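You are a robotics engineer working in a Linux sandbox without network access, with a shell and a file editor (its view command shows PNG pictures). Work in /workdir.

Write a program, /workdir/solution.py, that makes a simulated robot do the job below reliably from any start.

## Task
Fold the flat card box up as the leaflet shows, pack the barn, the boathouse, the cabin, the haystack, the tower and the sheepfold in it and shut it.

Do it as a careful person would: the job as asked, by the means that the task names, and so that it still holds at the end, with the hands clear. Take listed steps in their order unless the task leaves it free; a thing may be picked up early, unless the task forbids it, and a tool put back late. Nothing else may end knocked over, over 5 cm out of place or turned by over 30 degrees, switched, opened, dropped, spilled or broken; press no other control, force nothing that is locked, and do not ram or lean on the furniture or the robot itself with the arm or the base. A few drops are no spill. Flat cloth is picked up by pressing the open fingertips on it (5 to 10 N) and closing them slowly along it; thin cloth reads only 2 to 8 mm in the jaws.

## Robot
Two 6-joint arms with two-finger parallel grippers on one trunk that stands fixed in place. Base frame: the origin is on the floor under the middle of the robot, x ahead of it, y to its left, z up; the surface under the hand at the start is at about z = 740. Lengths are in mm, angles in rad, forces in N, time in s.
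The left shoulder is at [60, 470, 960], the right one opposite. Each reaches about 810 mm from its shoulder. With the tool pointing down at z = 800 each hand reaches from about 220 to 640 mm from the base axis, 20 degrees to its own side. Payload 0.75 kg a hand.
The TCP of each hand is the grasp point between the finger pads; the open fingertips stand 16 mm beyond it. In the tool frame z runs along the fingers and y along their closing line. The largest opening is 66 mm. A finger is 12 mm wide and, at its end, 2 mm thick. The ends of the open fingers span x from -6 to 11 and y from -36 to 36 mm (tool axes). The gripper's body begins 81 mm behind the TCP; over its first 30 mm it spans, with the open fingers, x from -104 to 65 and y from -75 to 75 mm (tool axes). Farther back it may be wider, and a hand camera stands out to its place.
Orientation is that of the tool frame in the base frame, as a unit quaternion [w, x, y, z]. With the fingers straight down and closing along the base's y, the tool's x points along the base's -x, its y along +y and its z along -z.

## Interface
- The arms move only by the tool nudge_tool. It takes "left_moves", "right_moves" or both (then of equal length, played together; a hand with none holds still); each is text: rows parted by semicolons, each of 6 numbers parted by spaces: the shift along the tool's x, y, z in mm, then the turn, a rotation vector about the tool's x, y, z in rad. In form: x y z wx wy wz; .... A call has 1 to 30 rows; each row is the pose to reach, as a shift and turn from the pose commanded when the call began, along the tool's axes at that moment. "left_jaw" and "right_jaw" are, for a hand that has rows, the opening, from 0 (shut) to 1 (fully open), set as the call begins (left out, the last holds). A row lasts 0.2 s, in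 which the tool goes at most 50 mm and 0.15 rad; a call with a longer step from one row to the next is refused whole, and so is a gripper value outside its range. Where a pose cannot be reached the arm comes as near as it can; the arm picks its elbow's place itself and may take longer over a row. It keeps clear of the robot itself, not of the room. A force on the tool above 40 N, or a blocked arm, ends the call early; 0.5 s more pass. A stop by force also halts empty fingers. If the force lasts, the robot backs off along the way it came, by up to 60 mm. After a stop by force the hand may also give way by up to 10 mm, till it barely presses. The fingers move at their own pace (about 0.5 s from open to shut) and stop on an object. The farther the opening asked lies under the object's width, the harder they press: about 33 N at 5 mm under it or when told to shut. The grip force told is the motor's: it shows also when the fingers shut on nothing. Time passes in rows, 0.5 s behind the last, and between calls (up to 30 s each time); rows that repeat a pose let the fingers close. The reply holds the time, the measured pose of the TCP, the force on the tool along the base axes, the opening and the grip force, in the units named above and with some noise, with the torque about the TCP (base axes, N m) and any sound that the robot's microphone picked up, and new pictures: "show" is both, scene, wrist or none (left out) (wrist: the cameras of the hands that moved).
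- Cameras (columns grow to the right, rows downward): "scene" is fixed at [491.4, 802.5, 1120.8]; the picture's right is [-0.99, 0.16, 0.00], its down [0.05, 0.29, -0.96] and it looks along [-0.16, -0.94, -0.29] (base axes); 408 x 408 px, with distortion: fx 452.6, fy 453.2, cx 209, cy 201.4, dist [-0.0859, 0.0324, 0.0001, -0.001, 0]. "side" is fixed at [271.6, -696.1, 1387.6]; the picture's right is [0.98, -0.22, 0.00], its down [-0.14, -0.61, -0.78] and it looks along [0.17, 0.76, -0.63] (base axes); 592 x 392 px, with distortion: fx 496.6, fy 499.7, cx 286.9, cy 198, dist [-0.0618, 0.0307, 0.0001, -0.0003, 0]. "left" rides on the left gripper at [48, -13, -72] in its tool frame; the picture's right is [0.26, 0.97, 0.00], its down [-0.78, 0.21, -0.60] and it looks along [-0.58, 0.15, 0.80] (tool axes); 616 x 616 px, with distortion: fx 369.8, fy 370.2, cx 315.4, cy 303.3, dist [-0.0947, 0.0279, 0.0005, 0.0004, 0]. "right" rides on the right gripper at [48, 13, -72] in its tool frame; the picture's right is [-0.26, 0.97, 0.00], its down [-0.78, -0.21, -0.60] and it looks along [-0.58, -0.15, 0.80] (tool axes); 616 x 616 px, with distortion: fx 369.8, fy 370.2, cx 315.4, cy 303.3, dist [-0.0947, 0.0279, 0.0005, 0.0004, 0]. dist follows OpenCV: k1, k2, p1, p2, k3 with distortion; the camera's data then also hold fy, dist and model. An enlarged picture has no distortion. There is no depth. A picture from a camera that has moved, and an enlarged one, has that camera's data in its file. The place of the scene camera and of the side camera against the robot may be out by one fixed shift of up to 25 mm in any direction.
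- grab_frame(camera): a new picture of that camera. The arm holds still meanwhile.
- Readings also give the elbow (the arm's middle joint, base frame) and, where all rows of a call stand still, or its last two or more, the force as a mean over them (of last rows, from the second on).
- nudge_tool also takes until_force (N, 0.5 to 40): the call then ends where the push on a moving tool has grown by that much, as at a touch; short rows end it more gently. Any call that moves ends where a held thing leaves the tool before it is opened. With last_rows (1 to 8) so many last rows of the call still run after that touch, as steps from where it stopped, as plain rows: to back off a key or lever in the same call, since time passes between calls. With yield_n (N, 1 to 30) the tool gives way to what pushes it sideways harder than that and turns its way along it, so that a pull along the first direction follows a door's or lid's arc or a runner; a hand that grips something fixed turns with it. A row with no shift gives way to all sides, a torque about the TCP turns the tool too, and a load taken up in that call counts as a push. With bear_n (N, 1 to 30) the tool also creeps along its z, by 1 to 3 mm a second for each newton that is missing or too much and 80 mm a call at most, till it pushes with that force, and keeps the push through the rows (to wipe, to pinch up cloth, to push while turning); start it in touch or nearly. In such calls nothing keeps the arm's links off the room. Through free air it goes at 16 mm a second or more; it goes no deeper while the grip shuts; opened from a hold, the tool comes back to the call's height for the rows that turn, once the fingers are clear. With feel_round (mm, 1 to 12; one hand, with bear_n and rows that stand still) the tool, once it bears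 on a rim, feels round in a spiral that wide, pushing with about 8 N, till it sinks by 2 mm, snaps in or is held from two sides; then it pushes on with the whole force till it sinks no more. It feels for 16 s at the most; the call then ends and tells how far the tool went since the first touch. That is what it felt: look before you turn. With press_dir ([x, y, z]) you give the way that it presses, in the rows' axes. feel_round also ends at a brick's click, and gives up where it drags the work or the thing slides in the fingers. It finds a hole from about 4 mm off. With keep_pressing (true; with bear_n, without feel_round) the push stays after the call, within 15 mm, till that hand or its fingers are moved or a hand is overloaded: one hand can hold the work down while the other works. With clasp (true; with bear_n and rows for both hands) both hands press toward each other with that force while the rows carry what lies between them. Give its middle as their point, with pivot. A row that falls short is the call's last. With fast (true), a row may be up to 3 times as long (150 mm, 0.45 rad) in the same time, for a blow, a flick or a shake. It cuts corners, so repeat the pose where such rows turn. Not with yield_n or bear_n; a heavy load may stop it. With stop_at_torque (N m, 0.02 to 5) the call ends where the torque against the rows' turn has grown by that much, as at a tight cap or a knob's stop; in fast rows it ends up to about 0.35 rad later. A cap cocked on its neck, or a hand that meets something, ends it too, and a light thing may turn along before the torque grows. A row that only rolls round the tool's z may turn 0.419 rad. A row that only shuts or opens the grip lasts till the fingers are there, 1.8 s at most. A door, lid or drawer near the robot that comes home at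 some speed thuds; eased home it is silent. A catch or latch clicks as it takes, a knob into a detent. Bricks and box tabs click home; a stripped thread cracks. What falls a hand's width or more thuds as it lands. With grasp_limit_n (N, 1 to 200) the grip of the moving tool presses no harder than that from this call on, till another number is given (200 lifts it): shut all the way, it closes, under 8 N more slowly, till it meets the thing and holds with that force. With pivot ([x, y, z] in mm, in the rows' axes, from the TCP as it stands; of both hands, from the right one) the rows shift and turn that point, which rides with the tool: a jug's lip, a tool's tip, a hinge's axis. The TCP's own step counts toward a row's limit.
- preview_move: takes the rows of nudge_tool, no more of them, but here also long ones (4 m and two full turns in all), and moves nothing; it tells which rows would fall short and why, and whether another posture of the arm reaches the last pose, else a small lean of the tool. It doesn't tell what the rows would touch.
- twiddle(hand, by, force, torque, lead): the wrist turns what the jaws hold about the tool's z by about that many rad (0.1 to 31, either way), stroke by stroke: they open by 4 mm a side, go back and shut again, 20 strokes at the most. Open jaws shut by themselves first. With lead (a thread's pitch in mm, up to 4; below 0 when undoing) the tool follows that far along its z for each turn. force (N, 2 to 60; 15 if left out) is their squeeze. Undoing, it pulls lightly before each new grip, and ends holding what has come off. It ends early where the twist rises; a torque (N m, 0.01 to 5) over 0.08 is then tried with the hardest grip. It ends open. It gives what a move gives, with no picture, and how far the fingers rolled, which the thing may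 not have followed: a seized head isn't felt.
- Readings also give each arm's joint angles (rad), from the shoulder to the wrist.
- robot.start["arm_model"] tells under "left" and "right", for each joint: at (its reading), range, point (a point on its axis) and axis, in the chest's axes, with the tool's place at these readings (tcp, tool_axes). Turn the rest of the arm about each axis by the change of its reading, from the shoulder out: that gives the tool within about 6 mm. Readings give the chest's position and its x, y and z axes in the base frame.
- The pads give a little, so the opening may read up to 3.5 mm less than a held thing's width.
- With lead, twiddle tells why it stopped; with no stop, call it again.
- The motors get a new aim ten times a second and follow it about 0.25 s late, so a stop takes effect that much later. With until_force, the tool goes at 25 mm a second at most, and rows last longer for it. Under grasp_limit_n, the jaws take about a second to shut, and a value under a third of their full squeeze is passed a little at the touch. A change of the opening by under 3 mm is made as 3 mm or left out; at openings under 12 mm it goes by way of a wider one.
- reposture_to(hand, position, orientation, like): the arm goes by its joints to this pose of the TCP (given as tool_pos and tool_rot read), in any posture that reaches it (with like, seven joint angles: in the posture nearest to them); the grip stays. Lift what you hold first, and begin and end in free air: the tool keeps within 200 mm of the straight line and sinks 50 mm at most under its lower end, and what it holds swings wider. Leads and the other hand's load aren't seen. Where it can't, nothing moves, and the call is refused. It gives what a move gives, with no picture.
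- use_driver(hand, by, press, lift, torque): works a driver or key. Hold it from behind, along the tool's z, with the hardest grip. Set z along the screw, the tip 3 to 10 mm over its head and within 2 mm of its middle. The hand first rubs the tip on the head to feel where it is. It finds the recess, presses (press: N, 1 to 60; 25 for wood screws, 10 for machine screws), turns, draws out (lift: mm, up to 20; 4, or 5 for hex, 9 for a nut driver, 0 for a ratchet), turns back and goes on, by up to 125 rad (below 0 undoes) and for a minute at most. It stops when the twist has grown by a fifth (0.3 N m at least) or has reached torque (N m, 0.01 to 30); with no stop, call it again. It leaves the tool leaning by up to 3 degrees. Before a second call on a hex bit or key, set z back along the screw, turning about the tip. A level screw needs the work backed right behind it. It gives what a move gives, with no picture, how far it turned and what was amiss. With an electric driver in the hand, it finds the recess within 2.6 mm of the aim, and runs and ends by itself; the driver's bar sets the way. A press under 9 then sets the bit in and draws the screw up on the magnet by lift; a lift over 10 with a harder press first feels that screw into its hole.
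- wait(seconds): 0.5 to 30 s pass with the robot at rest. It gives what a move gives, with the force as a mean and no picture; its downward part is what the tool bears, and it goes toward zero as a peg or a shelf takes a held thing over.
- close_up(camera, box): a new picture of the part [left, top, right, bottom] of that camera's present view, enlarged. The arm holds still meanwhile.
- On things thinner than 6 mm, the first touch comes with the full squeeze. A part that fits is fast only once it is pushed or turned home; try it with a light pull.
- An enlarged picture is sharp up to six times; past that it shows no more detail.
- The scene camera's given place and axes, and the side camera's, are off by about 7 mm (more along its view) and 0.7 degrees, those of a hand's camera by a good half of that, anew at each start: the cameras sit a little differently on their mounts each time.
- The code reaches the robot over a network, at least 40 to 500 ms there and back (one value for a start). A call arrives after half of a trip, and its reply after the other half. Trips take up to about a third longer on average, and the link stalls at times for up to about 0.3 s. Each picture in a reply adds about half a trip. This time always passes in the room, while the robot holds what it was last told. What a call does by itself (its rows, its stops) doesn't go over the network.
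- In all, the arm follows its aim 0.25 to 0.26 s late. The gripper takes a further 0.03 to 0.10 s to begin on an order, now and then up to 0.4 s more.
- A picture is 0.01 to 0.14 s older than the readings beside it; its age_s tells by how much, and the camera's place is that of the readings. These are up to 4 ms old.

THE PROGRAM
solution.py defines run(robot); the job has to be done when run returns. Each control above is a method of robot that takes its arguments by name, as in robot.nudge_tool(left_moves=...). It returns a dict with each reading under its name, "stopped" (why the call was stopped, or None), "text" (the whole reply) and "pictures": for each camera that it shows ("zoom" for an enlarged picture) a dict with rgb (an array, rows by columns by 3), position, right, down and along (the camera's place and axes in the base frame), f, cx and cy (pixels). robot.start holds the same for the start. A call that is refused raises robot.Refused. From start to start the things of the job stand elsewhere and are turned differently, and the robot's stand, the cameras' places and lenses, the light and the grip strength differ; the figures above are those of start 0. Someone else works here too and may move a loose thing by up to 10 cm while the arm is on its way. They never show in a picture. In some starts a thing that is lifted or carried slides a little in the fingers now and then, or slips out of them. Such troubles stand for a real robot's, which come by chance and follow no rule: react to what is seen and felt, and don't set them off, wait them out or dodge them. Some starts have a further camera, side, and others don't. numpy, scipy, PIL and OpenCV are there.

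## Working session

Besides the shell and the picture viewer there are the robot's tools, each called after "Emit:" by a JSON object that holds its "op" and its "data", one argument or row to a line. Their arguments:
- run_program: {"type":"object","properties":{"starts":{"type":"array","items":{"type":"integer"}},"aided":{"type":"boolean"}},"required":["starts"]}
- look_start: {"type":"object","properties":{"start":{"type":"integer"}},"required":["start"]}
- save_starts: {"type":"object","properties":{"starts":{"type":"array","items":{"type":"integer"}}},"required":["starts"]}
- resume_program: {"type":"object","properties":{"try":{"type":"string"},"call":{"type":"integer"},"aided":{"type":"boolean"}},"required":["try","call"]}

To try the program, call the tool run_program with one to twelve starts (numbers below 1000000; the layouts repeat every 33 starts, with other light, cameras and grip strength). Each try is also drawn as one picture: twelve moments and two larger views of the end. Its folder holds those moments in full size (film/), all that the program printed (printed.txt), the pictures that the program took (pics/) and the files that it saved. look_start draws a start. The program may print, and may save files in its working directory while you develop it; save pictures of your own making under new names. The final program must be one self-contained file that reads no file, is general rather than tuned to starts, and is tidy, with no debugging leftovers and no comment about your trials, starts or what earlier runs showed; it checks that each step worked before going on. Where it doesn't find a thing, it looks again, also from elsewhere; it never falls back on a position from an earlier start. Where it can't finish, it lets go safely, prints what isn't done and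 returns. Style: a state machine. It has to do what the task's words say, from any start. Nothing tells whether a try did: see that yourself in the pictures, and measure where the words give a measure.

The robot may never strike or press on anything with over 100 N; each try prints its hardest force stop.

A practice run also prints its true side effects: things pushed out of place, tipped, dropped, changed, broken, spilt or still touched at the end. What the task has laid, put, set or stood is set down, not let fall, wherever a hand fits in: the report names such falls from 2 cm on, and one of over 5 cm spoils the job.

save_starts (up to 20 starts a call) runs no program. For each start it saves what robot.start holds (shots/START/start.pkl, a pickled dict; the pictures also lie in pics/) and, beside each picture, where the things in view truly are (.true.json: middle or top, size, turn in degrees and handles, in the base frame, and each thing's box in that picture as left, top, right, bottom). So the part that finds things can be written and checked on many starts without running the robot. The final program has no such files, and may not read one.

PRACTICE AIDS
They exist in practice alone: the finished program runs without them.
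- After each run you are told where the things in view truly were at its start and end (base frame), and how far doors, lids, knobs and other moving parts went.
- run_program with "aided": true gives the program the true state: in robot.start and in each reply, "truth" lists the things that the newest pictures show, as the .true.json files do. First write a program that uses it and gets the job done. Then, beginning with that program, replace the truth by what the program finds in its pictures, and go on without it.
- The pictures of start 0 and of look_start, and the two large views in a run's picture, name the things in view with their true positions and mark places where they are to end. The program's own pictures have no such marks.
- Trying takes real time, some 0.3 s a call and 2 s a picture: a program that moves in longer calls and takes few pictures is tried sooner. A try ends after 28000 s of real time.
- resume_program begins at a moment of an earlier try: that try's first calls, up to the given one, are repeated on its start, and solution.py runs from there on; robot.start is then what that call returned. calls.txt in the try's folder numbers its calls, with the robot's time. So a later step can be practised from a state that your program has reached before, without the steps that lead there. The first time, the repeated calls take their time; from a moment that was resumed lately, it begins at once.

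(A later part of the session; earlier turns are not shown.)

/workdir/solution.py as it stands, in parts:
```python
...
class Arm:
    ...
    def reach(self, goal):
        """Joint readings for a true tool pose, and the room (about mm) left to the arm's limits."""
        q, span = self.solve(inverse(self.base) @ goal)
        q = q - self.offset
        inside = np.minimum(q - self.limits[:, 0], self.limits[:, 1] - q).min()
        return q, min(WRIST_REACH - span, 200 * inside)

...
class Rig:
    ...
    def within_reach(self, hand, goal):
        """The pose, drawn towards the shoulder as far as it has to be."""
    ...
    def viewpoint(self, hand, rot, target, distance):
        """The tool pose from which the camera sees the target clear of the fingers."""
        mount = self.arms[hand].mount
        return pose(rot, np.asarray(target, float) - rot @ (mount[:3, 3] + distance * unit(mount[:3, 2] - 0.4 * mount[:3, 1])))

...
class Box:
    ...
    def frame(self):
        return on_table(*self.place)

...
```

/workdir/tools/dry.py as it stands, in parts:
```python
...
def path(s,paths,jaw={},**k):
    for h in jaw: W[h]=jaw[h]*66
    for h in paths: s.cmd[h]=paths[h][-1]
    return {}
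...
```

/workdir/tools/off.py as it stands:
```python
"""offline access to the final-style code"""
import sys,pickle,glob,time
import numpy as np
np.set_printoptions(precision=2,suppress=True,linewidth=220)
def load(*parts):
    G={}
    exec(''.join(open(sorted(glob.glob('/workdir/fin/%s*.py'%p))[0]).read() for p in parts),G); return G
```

Emit:
{"op": "run_program", "data": {
  "starts": [31,18,16,4,10,25],
  "aided": true
}}

```text
start 31: the program ran to its end; ended at 67 s after 35 calls; force stops 0; side effects: none; picture: runs/068_start31/film.png
truly, at the start (base frame, mm): flat card box middle [326.0, 25.0, 741.0], turned 21.0 degrees; barn middle [531.0, 36.0, 752.0], turned -59.0 degrees; flat card box inside top [326.0, 27.0, 743.0], turned 21.0 degrees; boathouse middle [588.0, -58.0, 752.0], turned -177.0 degrees; cabin middle [464.0, -194.0, 751.0], turned 154.0 degrees; haystack middle [590.0, 100.0, 752.0], turned 171.0 degrees; tower middle [482.0, 129.0, 751.0], turned 116.0 degrees; sheepfold middle [479.0, -334.0, 748.0], turned 86.0 degrees; flat card box inner wall middle [384.0, -120.0, 741.0], turned to -0.0 degrees (shut 90.0, open 0.0); flat card box wall top middle [374.0, -95.0, 741.0], turned to -0.0 degrees (shut 90.0, open 0.0); flat card box left front ear middle [265.0, -109.0, 741.0], turned to -0.0 degrees (shut 90.0, open 0.0); flat card box front wall middle [363.0, -69.0, 741.0], turned to -0.0 degrees (shut 90.0, open 0.0); flat card box back wall middle [289.0, 120.0, 741.0], turned to -0.0 degrees (shut 90.0, open 0.0); flat card box right back ear middle [388.0, 158.0, 741.0], turned to 0.0 degrees (shut 90.0, open 0.0); flat card box lid middle [254.0, 209.0, 741.0], turned to -0.0 degrees (shut 90.0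, open 0.0); green lead middle [323.0, -408.0, 742.0]
truly, at the end (base frame, mm): flat card box middle [326.0, 25.0, 741.0], turned 21.0 degrees; barn middle [531.0, 36.0, 752.0], turned -59.0 degrees; flat card box inside top [326.0, 27.0, 743.0], turned 21.0 degrees; boathouse middle [588.0, -58.0, 752.0], turned -177.0 degrees; cabin middle [464.0, -194.0, 751.0], turned 154.0 degrees; haystack middle [590.0, 100.0, 752.0], turned 171.0 degrees; tower middle [482.0, 129.0, 751.0], turned 116.0 degrees; sheepfold middle [479.0, -334.0, 748.0], turned 86.0 degrees; flat card box left front ear middle [265.0, -109.0, 741.0], turned to -0.0 degrees (shut 90.0, open 0.0); flat card box wall top middle [374.0, -95.0, 741.0], turned to -0.0 degrees (shut 90.0, open 0.0); flat card box inner wall middle [384.0, -120.0, 741.0], turned to -0.0 degrees (shut 90.0, open 0.0); flat card box front wall middle [363.0, -69.0, 741.0], turned to -0.0 degrees (shut 90.0, open 0.0); flat card box right lid wing middle [342.0, 247.0, 741.0], turned to 0.0 degrees (shut 90.0, open 0.0); flat card box left side middle [227.0, -14.0, 741.0], turned to -0.0 degrees (shut 90.0, open 0.0); flat card box lid flap middle [221.0, 294.0, 741.0], turned to -0.0 degrees (shut 90.0, open 0.0); flat card box lid middle [254.0, 209.0, 741.0], turned to -0.0 degrees (shut 90.0, open 0.0)
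truly, parts that move: flat card box inner wall turns from 90 (shut) to 0 (open) degrees: -0 at the start, -0 to -0 on the way, -0 at the end; flat card box wall top turns from 90 (shut) to 0 (open) degrees: -0 at the start, -0 to -0 on the way, -0 at the end; flat card box left front ear turns from 90 (shut) to 0 (open) degrees: -0 at the start, -0 to -0 on the way, -0 at the end; flat card box front wall turns from 90 (shut) to 0 (open) degrees: -0 at the start, -0 to -0 on the way, -0 at the end; flat card box back wall turns from 90 (shut) to 0 (open) degrees: -0 at the start, -0 to -0 on the way, -0 at the end; flat card box right back ear turns from 90 (shut) to 0 (open) degrees: 0 at the start, 0 to 0 on the way, 0 at the end; flat card box lid turns from 90 (shut) to 0 (open) degrees: -0 at the start, -0 to -0 on the way, -0 at the end; flat card box left back ear turns from 90 (shut) to 0 (open) degrees: 0 at the start, 0 to 0 on the way, 0 at the end

start 18: the program ran to its end; ended at 1065 s after 450 calls; force stops 0; side effects: none; picture: runs/068_start18/film.png
truly, at the start (base frame, mm): flat card box middle [341.0, 11.0, 741.0], turned 32.0 degrees; barn middle [597.0, -26.0, 752.0], turned -116.0 degrees; flat card box inside top [340.0, 12.0, 743.0], turned 32.0 degrees; boathouse middle [420.0, 196.0, 752.0], turned -53.0 degrees; cabin middle [353.0, -287.0, 751.0], turned 142.0 degrees; haystack middle [602.0, -168.0, 752.0], turned -15.0 degrees; tower middle [581.0, -300.0, 751.0], turned -34.0 degrees; sheepfold middle [464.0, -204.0, 748.0], turned 56.0 degrees; green lead middle [323.0, -408.0, 742.0]; flat card box back wall middle [288.0, 97.0, 741.0], turned to -0.0 degrees (shut 90.0, open 0.0); flat card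 box left side middle [251.0, -45.0, 741.0], turned to -0.0 degrees (shut 90.0, open 0.0); flat card box left back ear middle [198.0, 41.0, 741.0], turned to 0.0 degrees (shut 90.0, open 0.0); flat card box inner wall middle [424.0, -122.0, 741.0], turned to -0.0 degrees (shut 90.0, open 0.0); flat card box left front ear middle [305.0, -132.0, 741.0], turned to -0.0 degrees (shut 90.0, open 0.0); flat card box wall top middle [409.0, -99.0, 741.0], turned to -0.0 degrees (shut 90.0, open 0.0); flat card box right side middle [431.0, 67.0, 741.0], turned to -0.0 degrees (shut 90.0, open 0.0)
truly, at the end (base frame, mm): flat card box middle [379.0, -57.0, 741.0], turned -2.0 degrees; barn middle [421.0, -41.0, 755.0], turned 141.0 degrees; flat card box inside top [379.0, -55.0, 743.0], turned -2.0 degrees; boathouse middle [341.0, -27.0, 755.0], turned 148.0 degrees; cabin middle [380.0, -81.0, 754.0], turned 143.0 degrees; haystack middle [335.0, -76.0, 755.0], turned -165.0 degrees; tower middle [422.0, -82.0, 754.0], turned -20.0 degrees; sheepfold middle [383.0, -26.0, 751.0], turned 30.0 degrees; flat card box wall top middle [376.0, -130.0, 791.0], turned to 85.7 degrees (shut 90.0, open 0.0); flat card box lid flap middle [376.0, -122.0, 770.0], turned to 87.0 degrees (shut 90.0, open 0.0); flat card box front wall middle [376.0, -134.0, 766.0], turned to 89.4 degrees (shut 90.0, open 0.0); flat card box inner wall middle [376.0, -126.0, 767.0], turned to 93.5 degrees (shut 90.0, open 0.0); flat card box left front ear middle [324.0, -128.0, 766.0], turned to 89.6 degrees (shut 90.0, open 0.0); flat card box lid middle [379.0, -50.0, 790.0], turned to 92.6 degrees (shut 90.0, open 0.0); flat card box right front ear middle [428.0, -132.0, 766.0], turned to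 89.6 degrees (shut 90.0, open 0.0); flat card box back wall middle [381.0, 21.0, 766.0], turned to 87.4 degrees (shut 90.0, open 0.0)
truly, parts that move: flat card box back wall turns from 90 (shut) to 0 (open) degrees: -0 at the start, -1 to 90.5 on the way, 87.4 at the end; flat card box left side turns from 90 (shut) to 0 (open) degrees: -0 at the start, -0 to 159 on the way, 90 at the end; flat card box left back ear turns from 90 (shut) to 0 (open) degrees: 0 at the start, -72.5 to 159.1 on the way, 89.4 at the end; flat card box inner wall turns from 90 (shut) to 0 (open) degrees: -0 at the start, -0 to 110.6 on the way, 93.5 at the end; flat card box left front ear turns from 90 (shut) to 0 (open) degrees: -0 at the start, -72.6 to 144.9 on the way, 89.6 at the end; flat card box wall top turns from 90 (shut) to 0 (open) degrees: -0 at the start, -0 to 98.4 on the way, 85.7 at the end; flat card box right side turns from 90 (shut) to 0 (open) degrees: -0 at the start, -0 to 160.7 on the way, 90.3 at the end; flat card box lid turns from 90 (shut) to 0 (open) degrees: -0 at the start, -4.4 to 92.6 on the way, 92.6 at the end

start 16: the program ran to its end; ended at 1124 s after 442 calls; force stops 0; side effects: none; picture: runs/068_start16/film.png
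truly, at the start (base frame, mm): flat card box middle [313.0, -130.0, 741.0], turned 6.0 degrees; barn middle [528.0, 86.0, 752.0], turned -60.0 degrees; flat card box inside top [313.0, -128.0, 743.0], turned 6.0 degrees; boathouse middle [544.0, 207.0, 752.0], turned 174.0 degrees; cabin middle [532.0, 27.0, 751.0], turned 37.0 degrees; haystack middle [564.0, -88.0, 752.0], turned -17.0 degrees; tower middle [502.0, -115.0, 751.0], turned -40.0 degrees; sheepfold middle [474.0, -328.0, 748.0], turned 100.0 degrees; flat card box right lid wing middle [386.0, 80.0, 741.0], turned to 0.0 degrees (shut 90.0, open 0.0); flat card box lid middle [291.0, 66.0, 741.0], turned to 0.0 degrees (shut 90.0, open 0.0); flat card box right back ear middle [407.0, -18.0, 741.0], turned to 0.0 degrees (shut 90.0, open 0.0); flat card box back wall middle [302.0, -29.0, 741.0], turned to -0.0 degrees (shut 90.0, open 0.0); flat card box front wall middle [324.0, -230.0, 741.0], turned to -0.0 degrees (shut 90.0, open 0.0); flat card box wall top middle [327.0, -258.0, 741.0], turned to -0.0 degrees (shut 90.0, open 0.0); flat card box inner wall middle [330.0, -285.0, 741.0], turned to 0.0 degrees (shut 90.0, open 0.0); flat card box lid flap middle [281.0, 157.0, 741.0], turned to 0.0 degrees (shut 90.0, open 0.0)
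truly, at the end (base frame, mm): flat card box middle [378.0, -78.0, 741.0], turned -1.0 degrees; barn middle [423.0, -86.0, 755.0], turned 13.0 degrees; flat card box inside top [378.0, -76.0, 743.0], turned -1.0 degrees; boathouse middle [378.0, -45.0, 755.0], turned 143.0 degrees; cabin middle [333.0, -42.0, 754.0], turned -26.0 degrees; haystack middle [374.0, -103.0, 755.0], turned -47.0 degrees; tower middle [420.0, -51.0, 754.0], turned -63.0 degrees; sheepfold middle [329.0, -103.0, 751.0], turned 18.0 degrees; flat card box wall top middle [377.0, -152.0, 790.0], turned to 92.9 degrees (shut 90.0, open 0.0); flat card box lid flap middle [377.0, -143.0, 769.0], turned to 86.7 degrees (shut 90.0, open 0.0); flat card box front wall middle [377.0, -155.0, 766.0], turned to 89.4 degrees (shut 90.0, open 0.0); flat card box left front ear middle [324.0, -151.0, 766.0], turned to 89.6 degrees (shut 90.0, open 0.0); flat card box inner wall middle [377.0, -148.0, 766.0], turned to 86.3 degrees (shut 90.0, open 0.0); flat card box lid middle [378.0, -71.0, 790.0], turned to 92.9 degrees (shut 90.0, open 0.0); flat card box right front ear middle [429.0, -152.0, 766.0], turned to 89.6 degrees (shut 90.0, open 0.0); flat card box back wall middle [378.0, 0.0, 766.0], turned to 87.4 degrees (shut 90.0, open 0.0)
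truly, parts that move: flat card box right lid wing turns from 90 (shut) to 0 (open) degrees: 0 at the start, 0 to 158.3 on the way, 92.2 at the end; flat card box lid turns from 90 (shut) to 0 (open) degrees: 0 at the start, -3.9 to 92.9 on the way, 92.9 at the end; flat card box right back ear turns from 90 (shut) to 0 (open) degrees: 0 at the start, -78.8 to 154.4 on the way, 89.4 at the end; flat card box back wall turns from 90 (shut) to 0 (open) degrees: -0 at the start, -0.7 to 90.5 on the way, 87.4 at the end; flat card box front wall turns from 90 (shut) to 0 (open) degrees: -0 at the start, -0.5 to 90.6 on the way, 89.4 at the end; flat card box wall top turns from 90 (shut) to 0 (open) degrees: -0 at the start, -0 to 98.4 on the way, 92.9 at the end; flat card box inner wall turns from 90 (shut) to 0 (open) degrees: 0 at the start, 0 to 109.4 on the way, 86.3 at the end; flat card box lid flap turns from 90 (shut) to 0 (open) degrees: 0 at the start, -10.1 to 107.9 on the way, 86.7 at the end

start 4: the program ran to its end; ended at 1503 s after 593 calls; force stops 0; side effects: none; picture: runs/068_start4/film.png
truly, at the start (base frame, mm): flat card box middle [279.0, -96.0, 741.0], turned -22.0 degrees; barn middle [543.0, -32.0, 752.0], turned 10.0 degrees; flat card box inside top [280.0, -94.0, 743.0], turned -22.0 degrees; boathouse middle [554.0, -161.0, 752.0], turned -46.0 degrees; cabin middle [443.0, -277.0, 751.0], turned 166.0 degrees; haystack middle [563.0, 61.0, 752.0], turned 23.0 degrees; tower middle [453.0, -177.0, 751.0], turned 70.0 degrees; sheepfold middle [481.0, -98.0, 748.0], turned 173.0 degrees; flat card box back wall middle [318.0, -2.0, 741.0], turned to -0.0 degrees (shut 90.0, open 0.0); flat card box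 left back ear middle [220.0, 38.0, 741.0], turned to 0.0 degrees (shut 90.0, open 0.0); flat card box lid middle [355.0, 86.0, 741.0], turned to 0.0 degrees (shut 90.0, open 0.0); flat card box left lid wing middle [267.0, 126.0, 741.0], turned to 0.0 degrees (shut 90.0, open 0.0); flat card box right front ear middle [338.0, -231.0, 741.0], turned to -0.0 degrees (shut 90.0, open 0.0); flat card box left side middle [181.0, -56.0, 741.0], turned to -0.0 degrees (shut 90.0, open 0.0); flat card box right lid wing middle [444.0, 53.0, 741.0], turned to 0.0 degrees (shut 90.0, open 0.0); flat card box lid flap middle [389.0, 171.0, 741.0], turned to 0.0 degrees (shut 90.0, open 0.0)
truly, at the end (base frame, mm): flat card box middle [370.0, -85.0, 741.0], turned 0.0 degrees; barn middle [409.0, -108.0, 755.0], turned -4.0 degrees; flat card box inside top [370.0, -83.0, 743.0], turned 0.0 degrees; boathouse middle [554.0, -161.0, 752.0], turned -46.0 degrees; cabin middle [368.0, -108.0, 754.0], turned 167.0 degrees; haystack middle [415.0, -55.0, 755.0], turned 4.0 degrees; tower middle [524.0, -176.0, 751.0], turned 92.0 degrees; sheepfold middle [371.0, -56.0, 751.0], turned -177.0 degrees; flat card box right front ear middle [422.0, -158.0, 766.0], turned to 89.6 degrees (shut 90.0, open 0.0); flat card box right side middle [451.0, -85.0, 766.0], turned to 90.4 degrees (shut 90.0, open 0.0); flat card box wall top middle [370.0, -159.0, 790.0], turned to 92.6 degrees (shut 90.0, open 0.0); flat card box front wall middle [370.0, -162.0, 766.0], turned to 89.4 degrees (shut 90.0, open 0.0); flat card box inner wall middle [370.0, -155.0, 766.0], turned to 86.6 degrees (shut 90.0, open 0.0); flat card box lid flap middle [369.0, 142.0, 877.0], turned to 60.3 degrees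 (shut 90.0, open 0.0); flat card box right back ear middle [423.0, -12.0, 766.0], turned to 89.9 degrees (shut 90.0, open 0.0); flat card box left front ear middle [317.0, -159.0, 766.0], turned to 89.6 degrees (shut 90.0, open 0.0)
truly, parts that move: flat card box back wall turns from 90 (shut) to 0 (open) degrees: -0 at the start, -0.3 to 40.5 on the way, 37 at the end; flat card box left back ear turns from 90 (shut) to 0 (open) degrees: 0 at the start, -74.3 to 160.5 on the way, 94.4 at the end; flat card box lid turns from 90 (shut) to 0 (open) degrees: 0 at the start, -2.2 to 5.8 on the way, 0 at the end; flat card box left lid wing turns from 90 (shut) to 0 (open) degrees: 0 at the start, 0 to 160.5 on the way, 94.6 at the end; flat card box right front ear turns from 90 (shut) to 0 (open) degrees: -0 at the start, -78.9 to 146.7 on the way, 89.6 at the end; flat card box left side turns from 90 (shut) to 0 (open) degrees: -0 at the start, -0 to 159.6 on the way, 90 at the end; flat card box right lid wing turns from 90 (shut) to 0 (open) degrees: 0 at the start, 0 to 158.1 on the way, 94 at the end; flat card box lid flap turns from 90 (shut) to 0 (open) degrees: 0 at the start, -5.4 to 106.9 on the way, 60.3 at the end

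start 10: the program ran to its end; ended at 676 s after 269 calls; force stops 4, the hardest at 48 N; side effects: none; picture: runs/068_start10/film.png
truly, at the start (base frame, mm): flat card box middle [289.0, -104.0, 741.0], turned 7.0 degrees; barn middle [498.0, -20.0, 752.0], turned 123.0 degrees; flat card box inside top [288.0, -102.0, 743.0], turned 7.0 degrees; boathouse middle [498.0, 120.0, 752.0], turned -165.0 degrees; cabin middle [588.0, 161.0, 751.0], turned -147.0 degrees; haystack middle [475.0, -212.0, 752.0], turned -106.0 degrees; tower middle [553.0, -16.0, 751.0], turned -146.0 degrees; sheepfold middle [572.0, -169.0, 748.0], turned -26.0 degrees; flat card box right lid wing middle [358.0, 107.0, 741.0], turned to 0.0 degrees (shut 90.0, open 0.0); flat card box lid middle [263.0, 92.0, 741.0], turned to 0.0 degrees (shut 90.0, open 0.0); flat card box lid flap middle [252.0, 183.0, 741.0], turned to 0.0 degrees (shut 90.0, open 0.0); flat card box right back ear middle [381.0, 10.0, 741.0], turned to 0.0 degrees (shut 90.0, open 0.0); flat card box back wall middle [276.0, -3.0, 741.0], turned to -0.0 degrees (shut 90.0, open 0.0); flat card box left lid wing middle [168.0, 83.0, 741.0], turned to 0.0 degrees (shut 90.0, open 0.0); flat card box front wall middle [302.0, -204.0, 741.0], turned to -0.0 degrees (shut 90.0, open 0.0); flat card box wall top middle [305.0, -232.0, 741.0], turned to -0.0 degrees (shut 90.0, open 0.0)
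truly, at the end (base frame, mm): flat card box middle [392.0, -76.0, 750.0], turned 3.0 degrees; barn middle [525.0, -20.0, 752.0], turned 97.0 degrees; flat card box inside top [392.0, -74.0, 752.0], turned 3.0 degrees; boathouse middle [510.0, 120.0, 752.0], turned -177.0 degrees; cabin middle [588.0, 161.0, 751.0], turned -147.0 degrees; haystack middle [496.0, -213.0, 752.0], turned -109.0 degrees; tower middle [555.0, -16.0, 751.0], turned -148.0 degrees; sheepfold middle [572.0, -169.0, 748.0], turned -26.0 degrees; flat card box inner wall middle [392.0, -167.0, 806.0], turned to 76.0 degrees (shut 90.0, open 0.0); flat card box wall top middle [395.0, -186.0, 790.0], turned to 22.5 degrees (shut 90.0, open 0.0); flat card box left front ear middle [343.0, -153.0, 768.0], turned to 88.5 degrees (shut 90.0, open 0.0); flat card box front wall middle [396.0, -169.0, 768.0], turned to 49.3 degrees (shut 90.0, open 0.0); flat card box right front ear middle [445.0, -147.0, 778.0], turned to 88.5 degrees (shut 90.0, open 0.0); flat card box left back ear middle [287.0, 13.0, 766.0], turned to -36.3 degrees (shut 90.0, open 0.0); flat card box left side middle [309.0, -81.0, 767.0], turned to 91.9 degrees (shut 90.0, open 0.0); flat card box lid middle [380.0, 121.0, 753.0], turned to 0.3 degrees (shut 90.0, open 0.0)
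truly, parts that move: flat card box right lid wing turns from 90 (shut) to 0 (open) degrees: 0 at the start, 0 to 0.1 on the way, 0.1 at the end; flat card box lid turns from 90 (shut) to 0 (open) degrees: 0 at the start, 0 to 7.6 on the way, 0.3 at the end; flat card box lid flap turns from 90 (shut) to 0 (open) degrees: 0 at the start, 0 to 0 on the way, 0 at the end; flat card box right back ear turns from 90 (shut) to 0 (open) degrees: 0 at the start, -78.9 to 0 on the way, -44.4 at the end; flat card box back wall turns from 90 (shut) to 0 (open) degrees: -0 at the start, -3.7 to 9.8 on the way, 2.6 at the end; flat card box left lid wing turns from 90 (shut) to 0 (open) degrees: 0 at the start, 0 to 0.1 on the way, 0.1 at the end; flat card box front wall turns from 90 (shut) to 0 (open) degrees: -0 at the start, -0.4 to 90.5 on the way, 49.3 at the end; flat card box wall top turns from 90 (shut) to 0 (open) degrees: -0 at the start, -0 to 98.3 on the way, 22.5 at the end

start 25: the program ran to its end; ended at 99 s after 50 calls; force stops 0; side effects: none; picture: runs/068_start25/film.png
truly, at the start (base frame, mm): flat card box middle [289.0, 12.0, 741.0], turned 34.0 degrees; barn middle [551.0, 33.0, 752.0], turned 67.0 degrees; flat card box inside top [288.0, 14.0, 743.0], turned 34.0 degrees; boathouse middle [567.0, 245.0, 752.0], turned -176.0 degrees; cabin middle [620.0, -179.0, 751.0], turned 134.0 degrees; haystack middle [414.0, 186.0, 752.0], turned -169.0 degrees; tower middle [477.0, 52.0, 751.0], turned 146.0 degrees; sheepfold middle [513.0, -74.0, 748.0], turned 144.0 degrees; flat card box right back ear middle [321.0, 155.0, 741.0], turned to 0.0 degrees (shut 90.0, open 0.0); flat card box right side middle [377.0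, 71.0, 741.0], turned to -0.0 degrees (shut 90.0, open 0.0); flat card box right lid wing middle [258.0, 232.0, 741.0], turned to 0.0 degrees (shut 90.0, open 0.0); flat card box back wall middle [233.0, 97.0, 741.0], turned to -0.0 degrees (shut 90.0, open 0.0); flat card box right front ear middle [434.0, -15.0, 741.0], turned to -0.0 degrees (shut 90.0, open 0.0); flat card box lid middle [180.0, 177.0, 741.0], turned to -0.0 degrees (shut 90.0, open 0.0); flat card box front wall middle [345.0, -72.0, 741.0], turned to -0.0 degrees (shut 90.0, open 0.0); red jack plug middle [249.0, -435.0, 746.0], turned -180.0 degrees
truly, at the end (base frame, mm): flat card box middle [289.0, 12.0, 741.0], turned 34.0 degrees; barn middle [551.0, 33.0, 752.0], turned 67.0 degrees; flat card box inside top [288.0, 14.0, 743.0], turned 34.0 degrees; boathouse middle [567.0, 245.0, 752.0], turned -176.0 degrees; cabin middle [620.0, -179.0, 751.0], turned 134.0 degrees; haystack middle [414.0, 186.0, 752.0], turned -169.0 degrees; tower middle [477.0, 52.0, 751.0], turned 146.0 degrees; sheepfold middle [513.0, -74.0, 748.0], turned 144.0 degrees; flat card box right lid wing middle [258.0, 232.0, 741.0], turned to 0.0 degrees (shut 90.0, open 0.0); flat card box left front ear middle [257.0, -132.0, 741.0], turned to -0.0 degrees (shut 90.0, open 0.0); flat card box wall top middle [360.0, -95.0, 741.0], turned to -0.0 degrees (shut 90.0, open 0.0); flat card box inner wall middle [375.0, -118.0, 741.0], turned to -0.0 degrees (shut 90.0, open 0.0); flat card box front wall middle [345.0, -72.0, 741.0], turned to -0.0 degrees (shut 90.0, open 0.0); flat card box right back ear middle [321.0, 155.0, 741.0], turned to 0.0 degrees (shut 90.0, open 0.0); flat card box left side middle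 [200.0, -46.0, 741.0], turned to 0.0 degrees (shut 90.0, open 0.0); flat card box lid flap middle [129.0, 253.0, 741.0], turned to 0.0 degrees (shut 90.0, open 0.0)
truly, parts that move: flat card box right back ear turns from 90 (shut) to 0 (open) degrees: 0 at the start, 0 to 0 on the way, 0 at the end; flat card box right side turns from 90 (shut) to 0 (open) degrees: -0 at the start, -0 to -0 on the way, -0 at the end; flat card box right lid wing turns from 90 (shut) to 0 (open) degrees: 0 at the start, 0 to 0 on the way, 0 at the end; flat card box back wall turns from 90 (shut) to 0 (open) degrees: -0 at the start, -0 to -0 on the way, -0 at the end; flat card box right front ear turns from 90 (shut) to 0 (open) degrees: -0 at the start, -0 to -0 on the way, -0 at the end; flat card box lid turns from 90 (shut) to 0 (open) degrees: -0 at the start, -0 to -0 on the way, -0 at the end; flat card box front wall turns from 90 (shut) to 0 (open) degrees: -0 at the start, -0 to -0 on the way, -0 at the end; flat card box left front ear turns from 90 (shut) to 0 (open) degrees: -0 at the start, -0 to -0 on the way, -0 at the end
```

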